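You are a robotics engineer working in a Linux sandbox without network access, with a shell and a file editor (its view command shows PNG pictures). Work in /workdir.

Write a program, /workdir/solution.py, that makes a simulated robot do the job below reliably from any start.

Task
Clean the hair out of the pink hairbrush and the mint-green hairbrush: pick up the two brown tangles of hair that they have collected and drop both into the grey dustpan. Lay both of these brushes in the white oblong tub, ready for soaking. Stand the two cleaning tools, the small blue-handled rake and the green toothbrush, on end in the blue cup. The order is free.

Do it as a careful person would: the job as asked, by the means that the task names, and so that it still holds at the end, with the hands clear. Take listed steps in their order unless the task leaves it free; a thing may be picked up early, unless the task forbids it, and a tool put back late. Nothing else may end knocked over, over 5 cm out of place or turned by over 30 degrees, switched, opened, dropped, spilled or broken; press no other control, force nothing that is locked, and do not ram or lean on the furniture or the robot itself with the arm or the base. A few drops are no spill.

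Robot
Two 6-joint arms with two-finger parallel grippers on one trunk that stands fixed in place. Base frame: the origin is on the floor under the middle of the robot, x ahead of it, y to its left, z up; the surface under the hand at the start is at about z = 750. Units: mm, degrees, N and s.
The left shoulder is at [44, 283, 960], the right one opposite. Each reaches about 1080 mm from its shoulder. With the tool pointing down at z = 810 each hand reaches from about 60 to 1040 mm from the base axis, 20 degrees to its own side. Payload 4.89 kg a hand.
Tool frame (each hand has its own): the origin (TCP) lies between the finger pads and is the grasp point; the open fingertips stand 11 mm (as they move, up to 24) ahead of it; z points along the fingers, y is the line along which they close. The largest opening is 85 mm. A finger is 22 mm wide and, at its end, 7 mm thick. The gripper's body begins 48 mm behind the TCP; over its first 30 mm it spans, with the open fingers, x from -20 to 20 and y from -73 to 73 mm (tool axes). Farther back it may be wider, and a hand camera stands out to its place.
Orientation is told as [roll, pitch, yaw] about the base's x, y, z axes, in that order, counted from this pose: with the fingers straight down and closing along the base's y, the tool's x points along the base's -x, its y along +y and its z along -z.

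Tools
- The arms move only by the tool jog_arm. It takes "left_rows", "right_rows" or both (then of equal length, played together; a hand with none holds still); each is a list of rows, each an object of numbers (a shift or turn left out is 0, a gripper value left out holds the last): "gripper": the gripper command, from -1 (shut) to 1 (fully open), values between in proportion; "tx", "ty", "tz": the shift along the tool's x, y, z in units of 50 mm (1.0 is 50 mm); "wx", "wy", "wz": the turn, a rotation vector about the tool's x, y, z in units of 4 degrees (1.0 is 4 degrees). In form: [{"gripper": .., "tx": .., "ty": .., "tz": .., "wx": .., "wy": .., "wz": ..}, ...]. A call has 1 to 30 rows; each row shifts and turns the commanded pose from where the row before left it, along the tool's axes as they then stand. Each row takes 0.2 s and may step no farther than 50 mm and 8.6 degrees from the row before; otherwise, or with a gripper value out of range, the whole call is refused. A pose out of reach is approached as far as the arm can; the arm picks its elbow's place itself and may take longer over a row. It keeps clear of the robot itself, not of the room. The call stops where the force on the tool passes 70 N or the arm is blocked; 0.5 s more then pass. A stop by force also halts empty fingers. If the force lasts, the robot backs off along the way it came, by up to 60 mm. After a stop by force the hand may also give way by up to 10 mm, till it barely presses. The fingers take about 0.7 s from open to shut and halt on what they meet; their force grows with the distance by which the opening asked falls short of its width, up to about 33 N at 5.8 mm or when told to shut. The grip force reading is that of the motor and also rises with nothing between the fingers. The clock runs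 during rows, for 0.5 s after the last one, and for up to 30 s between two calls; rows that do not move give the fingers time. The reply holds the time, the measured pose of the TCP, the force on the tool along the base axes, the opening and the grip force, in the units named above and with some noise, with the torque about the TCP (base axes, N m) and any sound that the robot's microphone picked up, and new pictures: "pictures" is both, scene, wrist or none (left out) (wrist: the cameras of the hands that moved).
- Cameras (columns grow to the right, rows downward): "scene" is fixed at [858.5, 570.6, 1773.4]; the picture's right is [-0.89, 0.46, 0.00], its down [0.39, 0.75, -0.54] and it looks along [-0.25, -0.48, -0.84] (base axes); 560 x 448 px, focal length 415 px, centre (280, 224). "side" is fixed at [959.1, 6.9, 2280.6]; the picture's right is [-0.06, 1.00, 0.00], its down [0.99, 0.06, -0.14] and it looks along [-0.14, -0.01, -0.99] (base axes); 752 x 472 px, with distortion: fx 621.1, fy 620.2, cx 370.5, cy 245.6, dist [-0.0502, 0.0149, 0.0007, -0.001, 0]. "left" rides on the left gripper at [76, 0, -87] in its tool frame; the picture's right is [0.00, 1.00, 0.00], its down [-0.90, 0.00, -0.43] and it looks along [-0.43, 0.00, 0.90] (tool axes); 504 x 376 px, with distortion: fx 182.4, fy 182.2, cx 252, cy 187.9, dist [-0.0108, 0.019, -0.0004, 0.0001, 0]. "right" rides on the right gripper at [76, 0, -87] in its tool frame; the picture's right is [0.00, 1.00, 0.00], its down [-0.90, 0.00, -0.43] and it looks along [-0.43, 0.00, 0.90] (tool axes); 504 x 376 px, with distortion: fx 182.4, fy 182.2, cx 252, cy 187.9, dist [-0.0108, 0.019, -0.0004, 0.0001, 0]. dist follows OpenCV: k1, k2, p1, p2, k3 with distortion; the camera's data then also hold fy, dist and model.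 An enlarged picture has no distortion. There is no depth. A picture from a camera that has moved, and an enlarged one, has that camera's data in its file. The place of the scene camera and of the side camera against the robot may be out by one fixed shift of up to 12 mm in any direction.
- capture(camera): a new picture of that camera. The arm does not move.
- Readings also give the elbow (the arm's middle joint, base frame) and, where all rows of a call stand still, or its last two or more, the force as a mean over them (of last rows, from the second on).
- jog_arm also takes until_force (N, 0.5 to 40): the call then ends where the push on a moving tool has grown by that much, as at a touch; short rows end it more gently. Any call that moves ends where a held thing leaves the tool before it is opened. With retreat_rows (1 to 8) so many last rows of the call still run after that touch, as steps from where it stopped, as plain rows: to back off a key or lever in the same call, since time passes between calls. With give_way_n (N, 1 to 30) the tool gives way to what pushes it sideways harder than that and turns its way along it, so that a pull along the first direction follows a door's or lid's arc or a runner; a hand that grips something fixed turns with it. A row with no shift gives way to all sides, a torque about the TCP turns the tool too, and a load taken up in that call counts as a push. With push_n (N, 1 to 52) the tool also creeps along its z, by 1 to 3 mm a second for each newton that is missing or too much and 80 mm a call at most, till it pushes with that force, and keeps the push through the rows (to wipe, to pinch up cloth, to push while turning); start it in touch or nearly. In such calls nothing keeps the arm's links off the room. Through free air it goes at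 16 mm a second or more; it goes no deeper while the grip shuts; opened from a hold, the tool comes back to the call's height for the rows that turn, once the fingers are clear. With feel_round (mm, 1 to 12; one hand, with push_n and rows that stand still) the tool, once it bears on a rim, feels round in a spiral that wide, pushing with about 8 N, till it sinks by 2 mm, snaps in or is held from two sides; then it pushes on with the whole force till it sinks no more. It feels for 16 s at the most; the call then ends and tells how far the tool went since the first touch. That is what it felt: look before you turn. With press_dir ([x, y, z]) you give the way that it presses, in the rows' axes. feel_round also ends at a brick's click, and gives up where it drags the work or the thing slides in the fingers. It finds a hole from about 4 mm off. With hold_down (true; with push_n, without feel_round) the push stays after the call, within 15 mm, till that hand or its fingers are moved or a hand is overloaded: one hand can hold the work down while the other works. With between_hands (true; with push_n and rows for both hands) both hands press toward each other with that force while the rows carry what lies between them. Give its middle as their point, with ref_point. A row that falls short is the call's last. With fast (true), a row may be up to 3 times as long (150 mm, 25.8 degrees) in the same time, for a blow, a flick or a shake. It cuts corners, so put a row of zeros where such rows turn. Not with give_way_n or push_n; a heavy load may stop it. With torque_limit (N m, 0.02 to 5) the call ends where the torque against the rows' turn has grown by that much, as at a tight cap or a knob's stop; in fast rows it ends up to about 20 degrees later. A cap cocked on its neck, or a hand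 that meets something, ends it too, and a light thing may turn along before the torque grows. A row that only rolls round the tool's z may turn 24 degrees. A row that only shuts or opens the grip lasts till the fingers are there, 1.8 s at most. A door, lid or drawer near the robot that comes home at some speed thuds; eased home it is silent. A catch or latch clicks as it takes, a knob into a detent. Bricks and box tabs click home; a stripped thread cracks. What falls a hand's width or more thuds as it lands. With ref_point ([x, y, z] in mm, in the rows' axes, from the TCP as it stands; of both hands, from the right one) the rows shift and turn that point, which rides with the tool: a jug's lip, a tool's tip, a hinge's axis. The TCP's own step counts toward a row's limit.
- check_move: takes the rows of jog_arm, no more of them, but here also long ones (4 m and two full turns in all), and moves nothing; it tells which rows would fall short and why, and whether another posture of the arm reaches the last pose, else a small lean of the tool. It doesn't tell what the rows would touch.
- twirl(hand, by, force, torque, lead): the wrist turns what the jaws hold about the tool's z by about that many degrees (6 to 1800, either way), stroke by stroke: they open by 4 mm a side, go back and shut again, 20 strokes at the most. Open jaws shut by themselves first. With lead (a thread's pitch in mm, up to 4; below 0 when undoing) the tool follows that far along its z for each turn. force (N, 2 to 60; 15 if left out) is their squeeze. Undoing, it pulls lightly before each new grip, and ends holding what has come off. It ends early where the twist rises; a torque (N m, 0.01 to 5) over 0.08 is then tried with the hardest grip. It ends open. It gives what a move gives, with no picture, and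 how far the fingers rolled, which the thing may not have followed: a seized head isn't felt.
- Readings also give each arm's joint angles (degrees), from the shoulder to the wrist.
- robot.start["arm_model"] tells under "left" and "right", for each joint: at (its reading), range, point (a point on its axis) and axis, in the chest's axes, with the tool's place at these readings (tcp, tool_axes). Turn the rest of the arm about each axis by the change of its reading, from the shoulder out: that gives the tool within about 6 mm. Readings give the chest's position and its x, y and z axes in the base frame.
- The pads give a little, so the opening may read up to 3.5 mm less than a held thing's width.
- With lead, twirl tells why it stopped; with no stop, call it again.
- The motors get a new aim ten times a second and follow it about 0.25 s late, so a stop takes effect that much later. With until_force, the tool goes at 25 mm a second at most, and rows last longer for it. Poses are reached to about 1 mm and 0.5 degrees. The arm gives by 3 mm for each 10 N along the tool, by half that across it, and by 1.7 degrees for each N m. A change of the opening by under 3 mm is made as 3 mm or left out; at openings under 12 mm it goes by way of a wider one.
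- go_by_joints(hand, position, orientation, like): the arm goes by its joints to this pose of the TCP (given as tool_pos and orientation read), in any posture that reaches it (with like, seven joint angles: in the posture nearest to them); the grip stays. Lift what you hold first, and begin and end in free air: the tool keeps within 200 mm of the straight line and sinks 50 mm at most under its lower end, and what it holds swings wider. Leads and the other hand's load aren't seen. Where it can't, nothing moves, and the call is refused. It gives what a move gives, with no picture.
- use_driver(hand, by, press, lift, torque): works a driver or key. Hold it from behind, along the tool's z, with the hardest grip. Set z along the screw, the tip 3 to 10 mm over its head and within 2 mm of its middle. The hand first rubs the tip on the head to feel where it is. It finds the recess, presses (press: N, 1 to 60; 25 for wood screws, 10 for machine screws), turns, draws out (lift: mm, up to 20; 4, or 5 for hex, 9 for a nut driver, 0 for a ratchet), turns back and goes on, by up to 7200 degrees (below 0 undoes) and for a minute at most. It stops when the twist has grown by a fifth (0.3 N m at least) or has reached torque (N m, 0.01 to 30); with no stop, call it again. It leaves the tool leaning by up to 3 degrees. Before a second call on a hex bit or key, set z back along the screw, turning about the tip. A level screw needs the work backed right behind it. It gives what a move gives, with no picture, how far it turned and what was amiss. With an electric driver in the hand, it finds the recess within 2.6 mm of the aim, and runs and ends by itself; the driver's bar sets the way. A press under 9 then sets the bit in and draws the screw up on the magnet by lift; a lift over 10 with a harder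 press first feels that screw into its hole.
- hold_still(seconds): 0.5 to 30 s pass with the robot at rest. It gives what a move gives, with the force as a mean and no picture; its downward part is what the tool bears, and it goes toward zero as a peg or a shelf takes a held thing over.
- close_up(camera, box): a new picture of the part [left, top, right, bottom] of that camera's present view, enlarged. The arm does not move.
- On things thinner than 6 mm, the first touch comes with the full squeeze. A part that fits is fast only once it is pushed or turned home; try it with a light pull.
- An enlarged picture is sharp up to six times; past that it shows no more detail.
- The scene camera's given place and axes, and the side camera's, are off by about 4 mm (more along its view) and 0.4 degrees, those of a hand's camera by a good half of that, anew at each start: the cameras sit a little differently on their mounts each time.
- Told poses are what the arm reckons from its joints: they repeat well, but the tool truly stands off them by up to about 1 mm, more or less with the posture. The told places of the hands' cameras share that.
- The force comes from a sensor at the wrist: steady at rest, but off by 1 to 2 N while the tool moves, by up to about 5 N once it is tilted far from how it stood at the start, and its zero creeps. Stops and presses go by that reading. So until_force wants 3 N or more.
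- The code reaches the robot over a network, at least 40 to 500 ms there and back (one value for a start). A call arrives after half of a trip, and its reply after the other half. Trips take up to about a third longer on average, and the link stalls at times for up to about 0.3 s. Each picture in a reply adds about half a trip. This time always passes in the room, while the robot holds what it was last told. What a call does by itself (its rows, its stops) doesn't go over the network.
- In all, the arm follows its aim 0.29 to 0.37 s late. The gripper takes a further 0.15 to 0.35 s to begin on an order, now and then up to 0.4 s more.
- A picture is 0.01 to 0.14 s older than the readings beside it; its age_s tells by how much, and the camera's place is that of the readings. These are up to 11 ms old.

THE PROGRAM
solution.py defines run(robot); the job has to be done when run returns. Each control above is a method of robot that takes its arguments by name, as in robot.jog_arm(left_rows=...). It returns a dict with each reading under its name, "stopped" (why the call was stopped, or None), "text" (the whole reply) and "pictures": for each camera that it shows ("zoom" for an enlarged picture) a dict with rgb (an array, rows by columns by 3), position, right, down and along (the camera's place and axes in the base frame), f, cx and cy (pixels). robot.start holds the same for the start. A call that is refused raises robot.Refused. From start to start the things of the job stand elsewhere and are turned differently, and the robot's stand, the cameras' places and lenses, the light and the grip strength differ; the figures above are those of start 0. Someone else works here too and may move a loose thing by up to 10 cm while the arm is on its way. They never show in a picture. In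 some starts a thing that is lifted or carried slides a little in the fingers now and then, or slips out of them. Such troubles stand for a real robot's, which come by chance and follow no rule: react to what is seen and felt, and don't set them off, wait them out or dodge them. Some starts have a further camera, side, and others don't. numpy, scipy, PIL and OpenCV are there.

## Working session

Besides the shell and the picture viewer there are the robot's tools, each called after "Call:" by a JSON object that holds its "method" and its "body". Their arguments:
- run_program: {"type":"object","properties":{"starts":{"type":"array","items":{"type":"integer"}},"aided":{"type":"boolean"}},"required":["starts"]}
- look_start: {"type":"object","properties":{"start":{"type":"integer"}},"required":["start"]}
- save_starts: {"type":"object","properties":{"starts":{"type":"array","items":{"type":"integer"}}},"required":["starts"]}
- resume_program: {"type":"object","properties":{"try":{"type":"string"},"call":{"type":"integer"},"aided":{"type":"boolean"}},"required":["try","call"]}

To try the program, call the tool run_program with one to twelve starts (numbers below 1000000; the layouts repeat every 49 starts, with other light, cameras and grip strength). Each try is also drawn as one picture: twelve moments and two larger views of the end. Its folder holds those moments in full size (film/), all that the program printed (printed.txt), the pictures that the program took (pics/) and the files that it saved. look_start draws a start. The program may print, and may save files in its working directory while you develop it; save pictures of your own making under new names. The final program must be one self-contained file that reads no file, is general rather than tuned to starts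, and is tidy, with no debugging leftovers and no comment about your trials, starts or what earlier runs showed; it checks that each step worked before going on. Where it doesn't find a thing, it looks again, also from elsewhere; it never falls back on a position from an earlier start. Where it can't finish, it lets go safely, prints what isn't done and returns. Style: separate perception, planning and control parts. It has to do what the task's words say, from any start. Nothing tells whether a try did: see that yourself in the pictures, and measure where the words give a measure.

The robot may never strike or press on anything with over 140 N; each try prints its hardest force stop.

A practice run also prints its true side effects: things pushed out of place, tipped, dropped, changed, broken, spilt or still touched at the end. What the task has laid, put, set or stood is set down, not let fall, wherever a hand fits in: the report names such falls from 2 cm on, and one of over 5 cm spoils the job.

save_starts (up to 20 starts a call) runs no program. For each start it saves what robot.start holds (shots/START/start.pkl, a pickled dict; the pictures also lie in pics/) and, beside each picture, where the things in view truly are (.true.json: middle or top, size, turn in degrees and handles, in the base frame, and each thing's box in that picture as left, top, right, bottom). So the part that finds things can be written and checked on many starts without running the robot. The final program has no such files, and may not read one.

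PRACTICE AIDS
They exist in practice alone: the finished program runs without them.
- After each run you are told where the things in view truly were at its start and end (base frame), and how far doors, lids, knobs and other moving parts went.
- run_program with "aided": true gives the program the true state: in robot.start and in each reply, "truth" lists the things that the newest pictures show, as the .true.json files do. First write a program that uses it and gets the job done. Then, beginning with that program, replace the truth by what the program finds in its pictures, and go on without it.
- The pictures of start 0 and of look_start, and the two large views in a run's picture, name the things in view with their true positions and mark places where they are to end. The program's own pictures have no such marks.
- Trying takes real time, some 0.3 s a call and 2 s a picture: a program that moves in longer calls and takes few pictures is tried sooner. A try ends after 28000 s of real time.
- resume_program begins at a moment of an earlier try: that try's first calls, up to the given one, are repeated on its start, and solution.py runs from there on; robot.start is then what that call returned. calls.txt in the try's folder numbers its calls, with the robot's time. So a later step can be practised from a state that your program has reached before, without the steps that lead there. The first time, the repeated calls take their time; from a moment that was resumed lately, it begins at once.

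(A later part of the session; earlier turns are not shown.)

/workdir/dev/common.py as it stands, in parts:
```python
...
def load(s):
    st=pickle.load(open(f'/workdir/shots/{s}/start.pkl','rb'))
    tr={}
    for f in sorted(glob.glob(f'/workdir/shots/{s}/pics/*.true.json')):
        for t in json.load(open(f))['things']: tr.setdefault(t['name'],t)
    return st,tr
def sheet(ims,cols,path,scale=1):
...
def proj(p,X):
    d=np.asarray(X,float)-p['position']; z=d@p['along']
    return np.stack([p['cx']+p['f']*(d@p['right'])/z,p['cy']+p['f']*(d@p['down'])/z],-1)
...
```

View /workdir/viz/a.png

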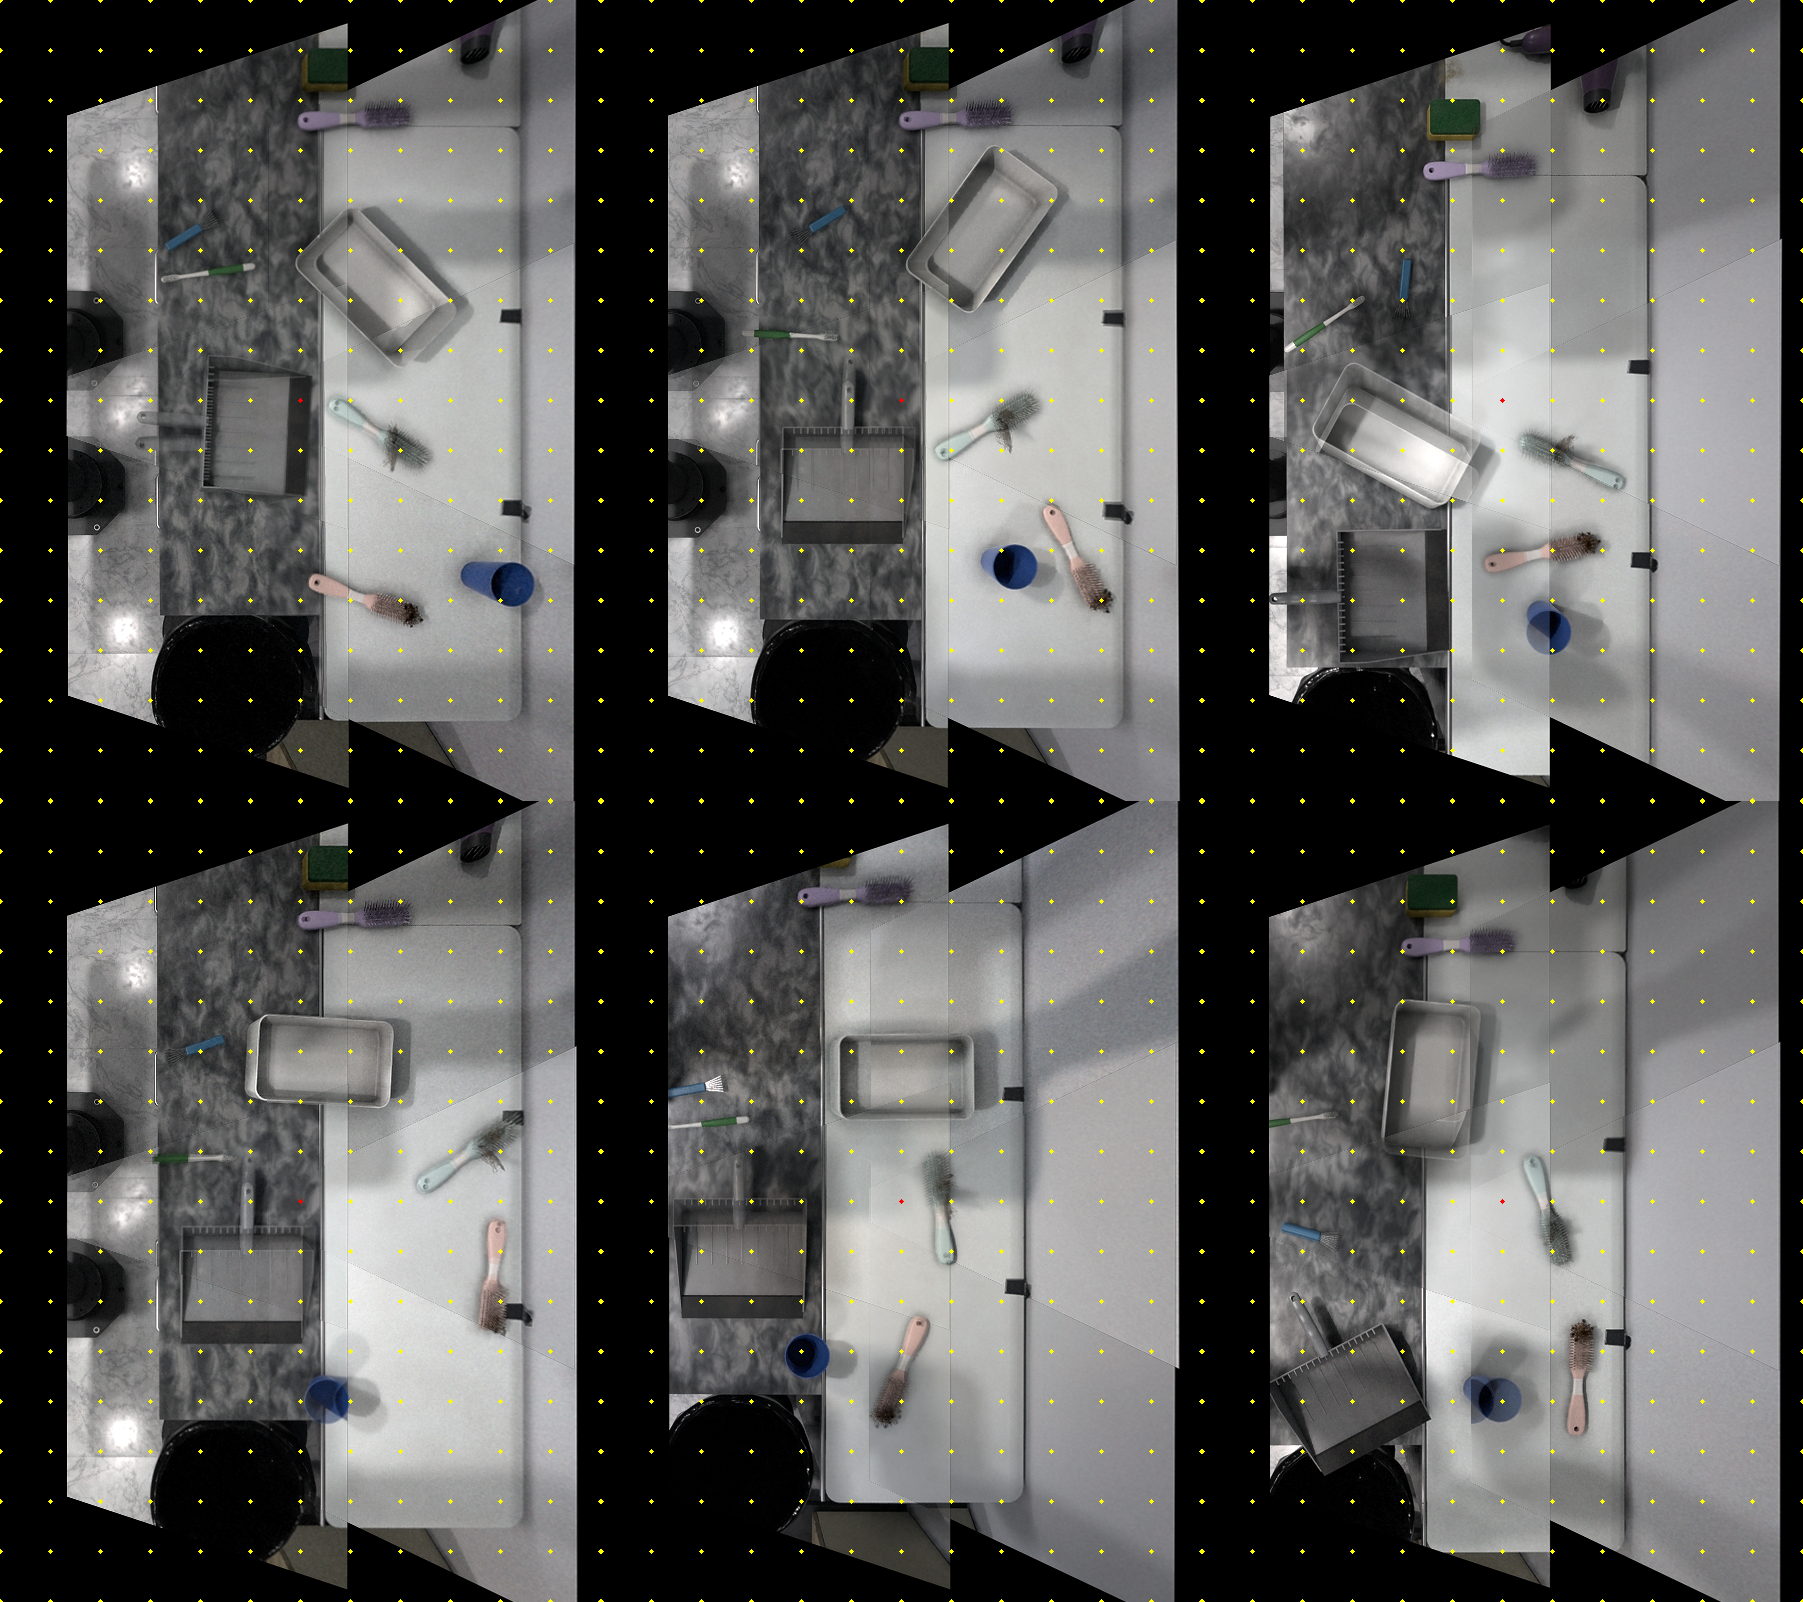

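```bash
mkdir -p /workdir/src && cd /workdir/src && cat > a_head.py <<'E'
"""Clean two hairbrushes, lay them in the tub and stand the cleaning tools in the cup.

Perception fits shape-and-colour models to the pictures of the hand cameras.
Planning chooses grasps, releases and paths with a kinematic and collision model.
Control carries the plans out, looks again before every touch and checks every step.
Lengths are in mm and angles in degrees; poses are 4 x 4 matrices in the base frame.
"""

import itertools
from collections import namedtuple

import cv2
import numpy as np
from scipy.spatial.transform import Rotation

# =============================================================================
# The things of the job, and geometry
# =============================================================================

TABLE = 750.0
HANDS = ("left", "right")
PINK, MINT = "pink hairbrush", "mint hairbrush"
RAKE, TOOTHBRUSH = "rake", "toothbrush"
TUB, DUSTPAN, CUP = "tub", "dustpan", "cup"
TANGLE = "hair tangle"
BRUSHES = (MINT, PINK)
TOOLS = (RAKE, TOOTHBRUSH)
RODS = BRUSHES + TOOLS
VESSELS = (TUB, DUSTPAN, CUP)

TUB_FLOOR, TUB_HEIGHT = 3.0, 74.0
PAN_FLOOR = 3.0
CUP_FLOOR, CUP_HEIGHT = 7.0, 100.0
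BRISTLE_HEIGHT = 29.0
UP = np.array([0.0, 0.0, 1.0])


def shift(*offset):
    """The translation by a vector, or by three numbers."""
    pose = np.eye(4)
    pose[:3, 3] = np.ravel(offset)
    return pose


def turn(axis, degrees):
    """Rotations about x, y or z; `degrees` may be an array."""
    angle = np.radians(degrees)
    i, j = {"x": (1, 2), "y": (2, 0), "z": (0, 1)}[axis]
    pose = np.zeros(np.shape(angle) + (4, 4)) + np.eye(4)
    pose[..., i, i] = pose[..., j, j] = np.cos(angle)
    pose[..., j, i] = np.sin(angle)
    pose[..., i, j] = -np.sin(angle)
    return pose


DOWN = turn("y", 180)


def flat(x, y, yaw=0.0, z=TABLE):
    """The pose of a thing that rests level at this place."""
    pose = turn("z", yaw)
    pose[..., 0, 3], pose[..., 1, 3], pose[..., 2, 3] = x, y, z
    return pose


def moved(pose, offset):
    result = np.array(pose)
    result[..., :3, 3] += offset
    return result


def carry(pose, points):
    """Points (n x 3) of a pose's own frame, in the outer frame."""
    return np.asarray(points, float) @ np.swapaxes(pose[..., :3, :3], -1, -2) + pose[..., None, :3, 3]


def spot(pose, *point):
    return carry(pose, np.reshape(point, (1, 3)))[..., 0, :]


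def inverse(pose):
    return np.linalg.inv(pose)


def yaw_of(pose):
    return np.degrees(np.arctan2(pose[..., 1, 0], pose[..., 0, 0]))


def gap(a, b):
    return np.linalg.norm(a[..., :3, 3] - b[..., :3, 3], axis=-1)


def twist(a, b):
    """The angle between the orientations of two poses."""
    trace = np.sum(a[..., :3, :3] * b[..., :3, :3], axis=(-1, -2))
    return np.degrees(np.arccos(np.clip((trace - 1) / 2, -1, 1)))


def unit(vector):
    return vector / (np.linalg.norm(vector, axis=-1, keepdims=True) + 1e-9)


def ramp(value, zero, one):
    return np.clip((value - zero) / (one - zero), 0, 1)


def lattice(*axes):
    return np.array(list(itertools.product(*axes)), float)


def fingertip(opening):
    """How far the fingertips stand ahead of the TCP at this opening."""
    return np.sqrt(57.5 ** 2 - (opening / 2 - 5.7) ** 2) - 33.0


def gripper_spheres(opening):
    """Spheres (x, y, z, radius), in the tool frame, that fill the fingers and the palm."""
    inner, tip = opening / 2, fingertip(opening)
    finger = [(x, inner + 4, tip - back, 4) for x in (-7, 0, 7) for back in (4, 12, 20)]
    finger += [(x, inner + 7, tip - 28, 7) for x in (-5, 5)]
    finger += [(x, inner + out, tip - back, 8) for x in (-10, 10) for out, back in ((9, 43), (17, 45))]
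    knuckle = np.array([inner + 25, tip - 52])
    crank = np.array([56 + 0.09 * opening, -64 - 0.27 * opening])
    finger += [(x, *at, 9) for x in (-8, 8) for at in np.linspace(knuckle, crank, 5)]
    finger += [(x, *at, 9) for x in (-11, 11) for at in np.linspace([inner + 8, tip - 45], [13, -77], 5)[1:]]
    finger += [(0, 42, -78, 16)]
    finger = np.array(finger)
    return np.vstack([finger, finger * [1, -1, 1, 1], [(0, -18, -88, 26), (0, 18, -88, 26)]])

E
cat > b_perception.py <<'E'

# =============================================================================
# Perception
# =============================================================================

class View:
    """One picture, as per-pixel evidence of colours and edges, with its camera's geometry."""

    def __init__(self, picture, tool=None, opening=None):
        self.position = np.array(picture["position"], float)
        self.axes = np.array([picture["right"], picture["down"], picture["along"]], float)
        self.focal = np.array([picture["f"], picture.get("fy", picture["f"])], float)
        self.centre = np.array([picture["cx"], picture["cy"]], float) - 0.5
        self.distortion = np.array(picture.get("dist", np.zeros(5)), float)
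        rgb = np.asarray(picture["rgb"], np.float32)
        self.rays = self._rays(*rgb.shape[:2])
        seen = self._clear_of_fingers(rgb.shape[:2], tool, opening)
        evidence = {**self._colours(rgb, seen > 0), **self._edges(rgb), "seen": seen}
        self.maps = {name: (value * seen).astype(np.float32) for name, value in evidence.items()}

    def _rays(self, rows, columns):
        pixels = np.dstack(np.meshgrid(np.arange(columns), np.arange(rows)))
        bent = (pixels - self.centre) / self.focal
        radii = np.linspace(1e-6, 2.0, 400)
        scales = self._swell(radii ** 2)
        straight = bent / np.interp(np.linalg.norm(bent, axis=2), radii * scales, scales)[..., None]
        return (straight @ self.axes[:2] + self.axes[2]).astype(np.float32)

    def _swell(self, square):
        k1, k2, _, _, k3 = self.distortion
        return 1 + square * (k1 + square * (k2 + square * k3))

    def _clear_of_fingers(self, shape, tool, opening):
        seen = np.ones(shape, np.float32)
        if tool is not None:
            spheres = gripper_spheres(opening)
            shell = unit(lattice(*[(-1, 0, 1)] * 3))
            for centre, radius in zip(carry(tool, spheres[:, :3]), spheres[:, 3]):
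                pixels = self.project(centre + shell * (radius + 2.5)).clip(-5000, 5000)
                cv2.fillConvexPoly(seen, cv2.convexHull(pixels.astype(np.int32)), 0)
        return seen

    @staticmethod
    def _colours(rgb, seen):
        """Soft colour classes from red and blue against green, with the colour cast taken out."""
        level = np.log(cv2.GaussianBlur(rgb, (0, 0), 1.0) + 4)
        tint = level[..., ::2] - level[..., 1:2]
        lit = seen & (level[..., 1] >= np.percentile(level[..., 1][seen], 35))
        red, blue = np.moveaxis(tint - np.median(tint[lit], axis=0), 2, 0)
        return {
            "pink": ramp(red, 0.05, 0.12) * ramp(blue, 0.08, 0.03) * ramp(blue, -0.20, -0.12),
            "mint": ramp(red, -0.025, -0.06) * ramp(red, -0.22, -0.15) * ramp(np.abs(blue), 0.11, 0.06),
            "green": ramp(np.maximum(red, blue), -0.08, -0.28),
            "steel": ramp(red, -0.10, -0.32) * ramp(blue, 0.02, 0.08) * ramp(red + blue, 0.0, -0.06),
            "navy": ramp(blue, 0.12, 0.35) * ramp(red, 0.08, 0.02) * ramp(red + blue, -0.06, 0.02),
            "brown": ramp(red - blue, 0.16, 0.32) * ramp(red, 0.02, 0.08) * ramp(blue + 0.55 * red, 0.0, -0.05),
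            "light": level[..., 1] - np.median(level[..., 1][lit]),
        }

    def _edges(self, rgb):
        """Edge strength times the cosine and sine of twice the edge normal's heading."""
        grey = np.log(cv2.GaussianBlur(rgb.mean(axis=2), (0, 0), 0.7) + 25)
        down, right = np.gradient(grey)
        strength = right ** 2 + down ** 2
        strength /= strength + 0.022 ** 2
        plane = np.cross(self.rays, right[..., None] * self.axes[1] - down[..., None] * self.axes[0])
        heading = 2 * np.arctan2(plane[..., 1], plane[..., 0])
        maps = {"cos": strength * np.cos(heading), "sin": strength * np.sin(heading), "rough": strength}
        return {name: cv2.GaussianBlur(value, (0, 0), 1.0) for name, value in maps.items()}

    def project(self, points):
        local = (points - self.position) @ self.axes.T
        straight = (local[..., :2] / np.maximum(local[..., 2:], 1.0)).clip(-3, 3)
        bent = straight * self._swell(np.sum(straight ** 2, axis=-1, keepdims=True))
        return (bent * self.focal + self.centre).astype(np.float32)

    def sample(self, name, pixels):
        return cv2.remap(self.maps[name], pixels, None, cv2.INTER_LINEAR)

    def on_level(self, rays, z):
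        """Where rays from the camera meet the level plane at this height."""
        return self.position + rays * (z - self.position[2]) / np.minimum(rays[..., 2:], -1e-3)


Cue = namedtuple("Cue", "evidence points weight normals", defaults=[None])


def trace(corners, spacing):
    """Evenly spaced points along a line of (x, y, z) corners, with level normals to its left."""
    corners = np.array(corners, float)
    length = np.r_[0, np.cumsum(np.linalg.norm(np.diff(corners, axis=0), axis=1))]
    stations = np.linspace(0, length[-1], max(2, int(length[-1] / spacing)) + 1)
    ends = np.column_stack([np.interp(stations, length, column) for column in corners.T])
    return (ends[1:] + ends[:-1]) / 2, unit(np.cross(UP, np.diff(ends, axis=0)))


def outline(profile, z):
    """The closed outline of a part that is given as (x, half width) pairs."""
    side = [(x, half, z) for x, half in profile]
    return side + [(x, -half, z) for x, half in reversed(profile)] + side[:1]


def ring(radius, z):
    angles = np.linspace(2 * np.pi, 0, 25)
    return np.column_stack([radius * np.cos(angles), radius * np.sin(angles), np.full(25, z)])


def edge(corners, weight, spacing=8):
    points, normals = trace(corners, spacing)
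    return [Cue("edge", points, weight, normals)]


def patch(colour, corners, weight, spacing=6):
    """The colour is to be found just inside the outline, and not outside it."""
    points, normals = trace(corners, spacing)
    depth = np.resize([1.5, 4.0], len(points))[:, None]
    return [Cue(colour, points - depth * normals, weight), Cue(colour, points + depth * normals, -weight)]


def brush_cues(colour):
    handle = outline([(-112, 5), (-108, 12), (-100, 16), (-85, 17.5), (-68, 17), (-50, 15), (-30, 11.5)], 9)
    flare = [(1, 10, 10), (8, 11.5, 10), (21, 17, 10)]
    neck = [(-30, 11, 10), (-10, 9.5, 10)] + flare
    return (patch(colour, handle, 0.45, 7) + edge(handle, 0.25, 10)
            + edge(neck, 0.05) + edge(np.multiply(neck, (1, -1, 1)), 0.05)
            + [Cue(colour, lattice((-35, -32, 3, 6, 14), (-4, 4), [14]), 0.25),
               Cue(colour, lattice((-28, -25, -15, -4, -1), (-4, 4), [14]), -0.25),
               Cue("rough", lattice(range(35, 110, 18), (-14, 14), [18]), 0.1)])


def toothbrush_cues():
    neck = [(0, 5, 5), (52, 3.3, 5), (64, 6.5, 5), (92, 6.5, 5)]
    butt = [(-70, -7, 5), (-90, -6, 5), (-95, 0, 5), (-90, 6, 5), (-70, 7, 5)]
    return (patch("green", outline([(-70, 7), (-45, 7.5), (-20, 7), (0, 5)], 6), 0.8, 3)
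            + edge(neck, 0.15) + edge(np.multiply(neck, (1, -1, 1)), 0.15) + edge(butt, 0.1))


TINES = [[(22, 7 * side, 8), (52, 15 * side, 9)] for side in (-1, -0.5, 0, 0.5, 1)]


def rake_cues():
    return patch("steel", outline([(-61, 9), (19, 9)], 7), 1.0, 3) + sum((edge(tine, 0.04) for tine in TINES), [])


def tub_cues():
    rim = [(-133, 54), (-131, 63), (-122, 72), (-113, 74), (113, 74), (122, 72), (131, 63), (133, 54)]
    return edge(outline(rim, TUB_HEIGHT), 1.4, 10)


def dustpan_cues():
    wall = [(-38, 120, 52), (40, 120, 42), (165, 120, 6)]
    grip = [(-160, 11, 54), (-45, 10, 48)]
    return (edge([(128, -118, 3), (128, 118, 3)], 0.3, 14) + edge([(172, -118, 0), (172, 118, 0)], 0.2, 14)
            + edge([(-40, -118, 52), (-40, 118, 52)], 0.25, 14)
            + sum((edge(np.multiply(line, (1, side, 1)), 0.12, 14) for line in (wall, grip) for side in (-1, 1)), [])
            + [Cue("light", lattice([115], range(-90, 91, 30), [3]), 0.2),
               Cue("light", lattice([150], range(-90, 91, 30), [3]), -0.2)])


def cup_cues():
    return (edge(ring(36, CUP_HEIGHT), 0.2)
            + [Cue("navy", ring(radius, z)[1:], weight)
               for radius, z, weight in ((35.5, CUP_HEIGHT, 0.35), (32, CUP_HEIGHT, 0.2), (31, 50, 0.15), (26.5, 2, 0.3))])


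MODELS = {PINK: brush_cues("pink"), MINT: brush_cues("mint"), TOOTHBRUSH: toothbrush_cues(), RAKE: rake_cues(),
          TUB: tub_cues(), DUSTPAN: dustpan_cues(), CUP: cup_cues()}
HEADINGS = {TUB: np.arange(0, 180, 3), DUSTPAN: np.arange(0, 360, 3), CUP: [0]}
WORK_AREA = (np.array([150.0, -700.0]), np.array([1250.0, 750.0]))


def match(views, cues, poses, least_seen=0.7):
    """How well the cues fit the pictures at each of the poses; about 1 for a clear fit."""
    found, seen = np.zeros(len(poses)), np.zeros(len(poses))
    for cue in cues:
        points = carry(poses, cue.points)
        value = looks = 0
        for view in views:
            pixels = view.project(points)
            looks = looks + view.sample("seen", pixels)
            if cue.evidence == "edge":
                normals = cue.normals @ np.swapaxes(poses[:, :3, :3], 1, 2)
                heading = 2 * np.arctan2(normals[..., 1], normals[..., 0])
                value = value + np.cos(heading) * view.sample("cos", pixels) + np.sin(heading) * view.sample("sin", pixels)
            else:
                value = value + view.sample(cue.evidence, pixels)
        found += cue.weight * np.mean(value / np.maximum(looks, 1), axis=1)
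        seen += abs(cue.weight) * np.mean(np.minimum(looks, 1), axis=1)
    return found / np.maximum(seen / sum(abs(cue.weight) for cue in cues), least_seen)


def mosaic(views, name, low, high, z, step):
    """One kind of evidence on a level grid, averaged over the views; indexed by x, then y."""
    xs, ys = np.meshgrid(np.arange(low[0], high[0], step), np.arange(low[1], high[1], step), indexing="ij")
    points = np.dstack([xs, ys, np.full(xs.shape, z)])
    value = looks = 0
    for view in views:
        pixels = view.project(points)
        value, looks = value + view.sample(name, pixels), looks + view.sample("seen", pixels)
    return value / np.maximum(looks, 1)


def sweep(views, name, low, high, count=4, step=3.0, border=75):
    """The most promising level poses of a thing with its middle in a rectangle of the table."""
    layers = {}

    def layer(evidence, z):
        key = evidence, 8 * round(z / 8)
        if key not in layers:
            grid = mosaic(views, evidence, low - border * step, high + border * step, TABLE + key[1], step)
            layers[key] = cv2.GaussianBlur(grid, (0, 0), 0.7)
        return layers[key]

    size = np.array(layer("seen", 0).shape) - 2 * border
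    peaks = []
    for yaw in HEADINGS.get(name, np.arange(0, 360, 5)):
        total = np.zeros(size, np.float32)
        for cue in MODELS[name]:
            points = carry(turn("z", yaw), cue.points)
            weights = {cue.evidence: np.ones(len(points))}
            if cue.evidence == "edge":
                heading = 2 * (np.arctan2(cue.normals[:, 1], cue.normals[:, 0]) + np.radians(yaw))
                weights = {"cos": np.cos(heading), "sin": np.sin(heading)}
            cells = np.round(points[:, :2] / step).astype(int) + border
            for evidence, shares in weights.items():
                for (i, j), z, share in zip(cells, points[:, 2], shares * cue.weight / len(points)):
                    cv2.scaleAdd(layer(evidence, z)[i:i + size[0], j:j + size[1]], share, total, total)
        cell = np.unravel_index(np.argmax(total), total.shape)
        peaks.append((total[cell], flat(*(low + step * np.array(cell)), yaw)))
    chosen = []
    for _, pose in sorted(peaks, key=lambda peak: -peak[0]):
        if all(gap(pose, other) > 25 or twist(pose, other) > 25 for other in chosen):
            chosen.append(pose)
    return chosen[:count]


def climb(score, steps, rounds=14):
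    """The small change, with its score, that a pattern search from zero finds best."""
    pattern = lattice(*[(0, -1, 1, -2, 2)] * len(steps)) * steps
    best = np.zeros(len(steps))
    for _ in range(rounds):
        scores = score(best + pattern)
        best = best + pattern[np.argmax(scores)]
        pattern = pattern * 0.8
    return best, scores.max()


def settle(views, name, pose):
    """The level pose near this one that fits best, and its score."""
    start = np.array([pose[0, 3], pose[1, 3], yaw_of(pose)])
    change, score = climb(lambda changes: match(views, MODELS[name], flat(*(start + changes).T, pose[2, 3])),
                          (1.5, 1.5, 1.2), rounds=10)
    return flat(*(start + change), pose[2, 3]), score


def locate(views, name, near=None, radius=140.0):
    """The best-fitting level pose of a thing and its score, near a pose or anywhere."""
    low, high = WORK_AREA if near is None else (near[:2, 3] - radius, near[:2, 3] + radius)
    return max((settle(views, name, pose) for pose in sweep(views, name, low, high)), key=lambda fit: fit[1])

E
cd ../dev; cat >> common.py <<'E'
NAMES={'pink hairbrush':'pink hairbrush','mint hairbrush':'mint hairbrush','rake':'brush-cleaning rake','toothbrush':'old toothbrush','tub':'soaking tub','dustpan':'dustpan','cup':'plastic cup'}
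def src(*parts):
    import types
    m=types.ModuleType('sol')
    code=''.join(open(f).read() for f in sorted(glob.glob('/workdir/src/*.py')) if not parts or os.path.basename(f)[0] in parts)
    open('/tmp/sol_cat.py','w').write(code)
    exec(compile(code,'/tmp/sol_cat.py','exec'),m.__dict__); return m
def err(m,n,pose,t):
    c=t.get('centre',t.get('top')); d=(m.inverse(m.flat(c[0],c[1],t['yaw'] if n!='cup' else 0))@pose)
    per={'tub':180,'cup':1e-9}.get(n,360)
    return d[0,3],d[1,3],(m.yaw_of(d)+per/2)%per-per/2
E
cat > t_survey.py <<'E'
from common import *
import time,sys
m=src('a','b')
for s in range(12):
    S=pickle.load(open(f'../runs/005_start{s}/shots.pkl','rb'));tr=load(s)[1]
    t0=time.time();V=[m.View(p) for p in S];o=[]
    for n,k in NAMES.items():
        fits=sorted([m.settle(V,n,p) for p in m.sweep(V,n,*m.WORK_AREA)],key=lambda f:-f[1])
        o.append('%s %4.1f %4.1f %4.1f %.2f/%.2f'%(n[:4],*err(m,n,fits[0][0],tr[k]),fits[0][1],fits[1][1] if len(fits)>1 else 0))
    print(s,' | '.join(o),'%.1fs'%(time.time()-t0))
E
python3 t_survey.py
```

```text
0 pink  0.7  4.6  0.1 0.82/0.66 | mint -2.9  1.7 -0.1 0.73/0.50 | rake  0.1  1.1 -1.1 0.90/0.83 | toot  1.3 -1.5 -0.5 0.97/0.69 | tub -0.1  0.8  0.3 1.12/0.67 | dust -235.0 -468.1 -8.5 1.01/0.92 | cup  0.6  5.5  0.0 0.93/0.00 11.5s
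1 pink  3.8  0.1  0.5 0.84/0.57 | mint -1.8 -1.3  1.9 0.62/0.39 | rake -0.6 -1.2  0.0 0.90/0.79 | toot -0.3  1.3 -0.4 0.88/0.70 | tub  1.4 -0.6  0.4 1.12/0.60 | dust 416.7 -290.9 79.6 1.04/1.00 | cup  1.1 -3.6 -0.0 0.94/0.00 9.9s
2 pink  1.4  0.3  0.3 0.90/0.56 | mint -2.9 -1.5  0.0 0.78/0.49 | rake  0.2 -2.3  0.1 0.86/0.84 | toot -2.9  1.3  0.2 1.10/0.86 | tub  2.3  0.0  0.5 1.02/0.55 | dust  0.2  1.0  0.2 1.05/0.76 | cup  2.3  0.5 -0.0 1.01/0.00 15.2s
3 pink -0.1  0.5  0.4 0.76/0.51 | mint -0.5 -0.3 -0.5 0.73/0.45 | rake  0.1 -1.0 -0.1 0.90/0.83 | toot  0.9  0.3  0.4 0.83/0.66 | tub -0.9 -1.7  0.0 1.12/1.11 | dust 415.0 -290.0 79.5 1.02/0.99 | cup  1.6 -1.9 -0.0 1.10/0.00 12.5s
4 pink -0.3  1.6  0.0 0.92/0.66 | mint -3.4 -1.4  1.7 0.69/0.51 | rake -45.7 -2.8 179.5 0.76/0.76 | toot  0.9  3.7  0.4 1.04/0.73 | tub -1.8  0.9  0.5 0.96/0.95 | dust -1.6  1.7  0.5 1.02/0.88 | cup  1.8 -1.1 -0.0 1.14/0.00 14.3s
5 pink -2.7 -1.8  0.2 0.94/0.60 | mint  0.6  0.7  0.1 0.67/0.44 | rake  0.8 -1.8 -1.0 0.69/0.59 | toot  1.5 -0.2 -0.1 0.96/0.54 | tub  2.4  4.0 -0.3 1.10/0.72 | dust  0.8  1.1 -0.1 0.97/0.92 | cup  1.7 -1.5 -0.0 0.93/0.00 14.9s
6 pink -2.2  1.6 -0.3 0.83/0.55 | mint -0.5 -0.7  1.9 0.63/0.43 | rake -1.2  0.3  0.3 0.85/0.78 | toot  1.5 -1.2 -0.1 0.98/0.64 | tub  0.0  1.9 -0.3 1.06/1.04 | dust -3.6 -1.8  0.6 0.91/0.90 | cup  2.6  0.7 -0.0 0.97/0.00 15.5s
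7 pink  1.6 -1.3  0.8 0.91/0.60 | mint -3.6 -0.6  0.5 0.65/0.44 | rake -0.5  2.4 -0.5 0.85/0.79 | toot  1.4  0.2  0.1 0.81/0.60 | tub -0.3 -0.4 -0.3 1.04/0.65 | dust -336.1 -357.7 -15.7 1.01/0.94 | cup -3.4 -1.4  0.0 0.92/0.00 14.9s
8 pink -2.2 -0.8 -1.5 0.79/0.55 | mint -1.3  2.8  0.6 0.67/0.49 | rake  0.0  1.4 -0.2 0.71/0.68 | toot  0.9 -2.1 -0.5 0.97/0.72 | tub -1.6 -0.7  0.2 1.09/0.64 | dust -3.6  0.2 -0.0 1.07/1.01 | cup -0.2  3.3  0.0 0.92/0.00 15.7s
9 pink  0.1 -2.5  0.8 0.88/0.64 | mint -2.2 -1.3  0.9 0.64/0.41 | rake  1.0  0.8  0.4 0.83/0.81 | toot  1.2  0.0 -0.4 1.03/0.79 | tub  1.2  0.2 -0.2 1.03/1.02 | dust 432.1 -292.0 80.1 1.03/0.99 | cup  2.7 -2.1  0.0 0.95/0.00 14.1s
10 pink -4.6  0.6  0.2 0.91/0.68 | mint -2.8 -1.2  0.5 0.72/0.62 | rake  0.2  1.9  0.5 0.91/0.83 | toot -0.7  0.4 -0.1 0.95/0.76 | tub -0.0  0.7 -0.4 1.02/0.63 | dust  0.8  0.5  0.4 0.94/0.72 | cup -2.7  0.5  0.0 0.99/0.00 14.8s
11 pink  1.0  0.3 -0.2 0.86/0.65 | mint -0.0 -0.2  0.7 0.68/0.44 | rake -0.2  0.7 -0.4 0.96/0.87 | toot  0.0  0.3  0.1 1.00/0.87 | tub  1.6  1.4  0.1 1.06/0.57 | dust -1.1 -1.4 -1.0 1.02/0.99 | cup  0.1  1.4  0.0 1.01/0.00 10.8s
```

```bash
cd /workdir/src && python3 - <<'E'
s=open('b_perception.py').read()
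s=s.replace('''"light": level[..., 1] - np.median(level[..., 1][lit]),''','''"light": ramp(level[..., 1] - cv2.blur(level[..., 1], (81, 81)), -0.3, 0.1),''')
s=s.replace('''            + [Cue("light", lattice([115], range(-90, 91, 30), [3]), 0.2),
''','''            + [Cue("edge", lattice([-32], range(-100, 101, 20), [50]), 0.2, np.tile([0.0, 1.0, 0.0], (11, 1))),
               Cue("light", lattice([115], range(-90, 91, 30), [3]), 0.2),
''')
open('b_perception.py','w').write(s)
E
cd ../dev; cat > t2.py <<'E'
from common import *
m=src('a','b');ims=[]
for s in range(12):
    S=pickle.load(open(f'../runs/005_start{s}/shots.pkl','rb'));tr=load(s)[1]
    V=[m.View(p) for p in S];n=k='dustpan'
    fits=sorted([m.settle(V,n,p) for p in m.sweep(V,n,*m.WORK_AREA,step=4,border=55)],key=lambda f:-f[1])
    print('%s %4.1f %4.1f %4.1f %.2f/%.2f'%(n[:4],*err(m,n,fits[0][0],tr[k]),fits[0][1],fits[1][1] if len(fits)>1 else 0))
    if s in(0,5,8,10): 
        v=V[3];M=v.maps
        ims.append(np.clip(S[3]['rgb']*.4+np.dstack([M['brown']+M['pink']*.5,M['mint']+M['brown'],M['navy']+M['pink']*.5])*255,0,255).astype(np.uint8))
S=pickle.load(open('../runs/003_start0/shots.pkl','rb'))
S2=pickle.load(open('../runs/004_start0/shots.pkl','rb'))
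for p,w in [(S[5],85),(S[12],85),(S[21],0),(S[22],34),(S2[6],1),(S2[9],55),(S2[14],1),(S2[15],55)]:
    T=np.eye(4);T[:3,3],T[:3,:3]=p['poses'][p['cam']]
    M=m.View(p,T,w).maps
    ims.append(np.clip(p['rgb']*.7+(1-M['seen'][...,None])*[90,0,0]+np.dstack([M['brown']+M['pink']*.5,M['mint']+M['brown'],M['navy']+M['pink']*.5])*255,0,255).astype(np.uint8))
sheet(ims,4,'../viz/a.png',0.9)
E
python3 t2.py
```

```text
dust -4.1  0.7 -0.2 0.99/0.60
dust  1.8  0.8  0.3 1.09/0.64
dust  0.4  1.1  0.2 1.14/0.65
dust -1.0  1.7  0.4 1.08/0.66
dust -1.7  1.7  0.5 1.15/0.90
dust  0.4  1.4 -0.1 0.95/0.65
dust -3.9 -1.4  0.6 1.03/0.63
dust -5.8 -2.9 -0.6 1.04/0.59
dust -3.6  0.2 -0.0 1.19/0.58
dust  1.8  1.7  0.3 1.08/0.67
dust  0.6  0.5  0.2 0.89/0.71
dust -1.1 -1.3 -1.0 1.07/0.62
```

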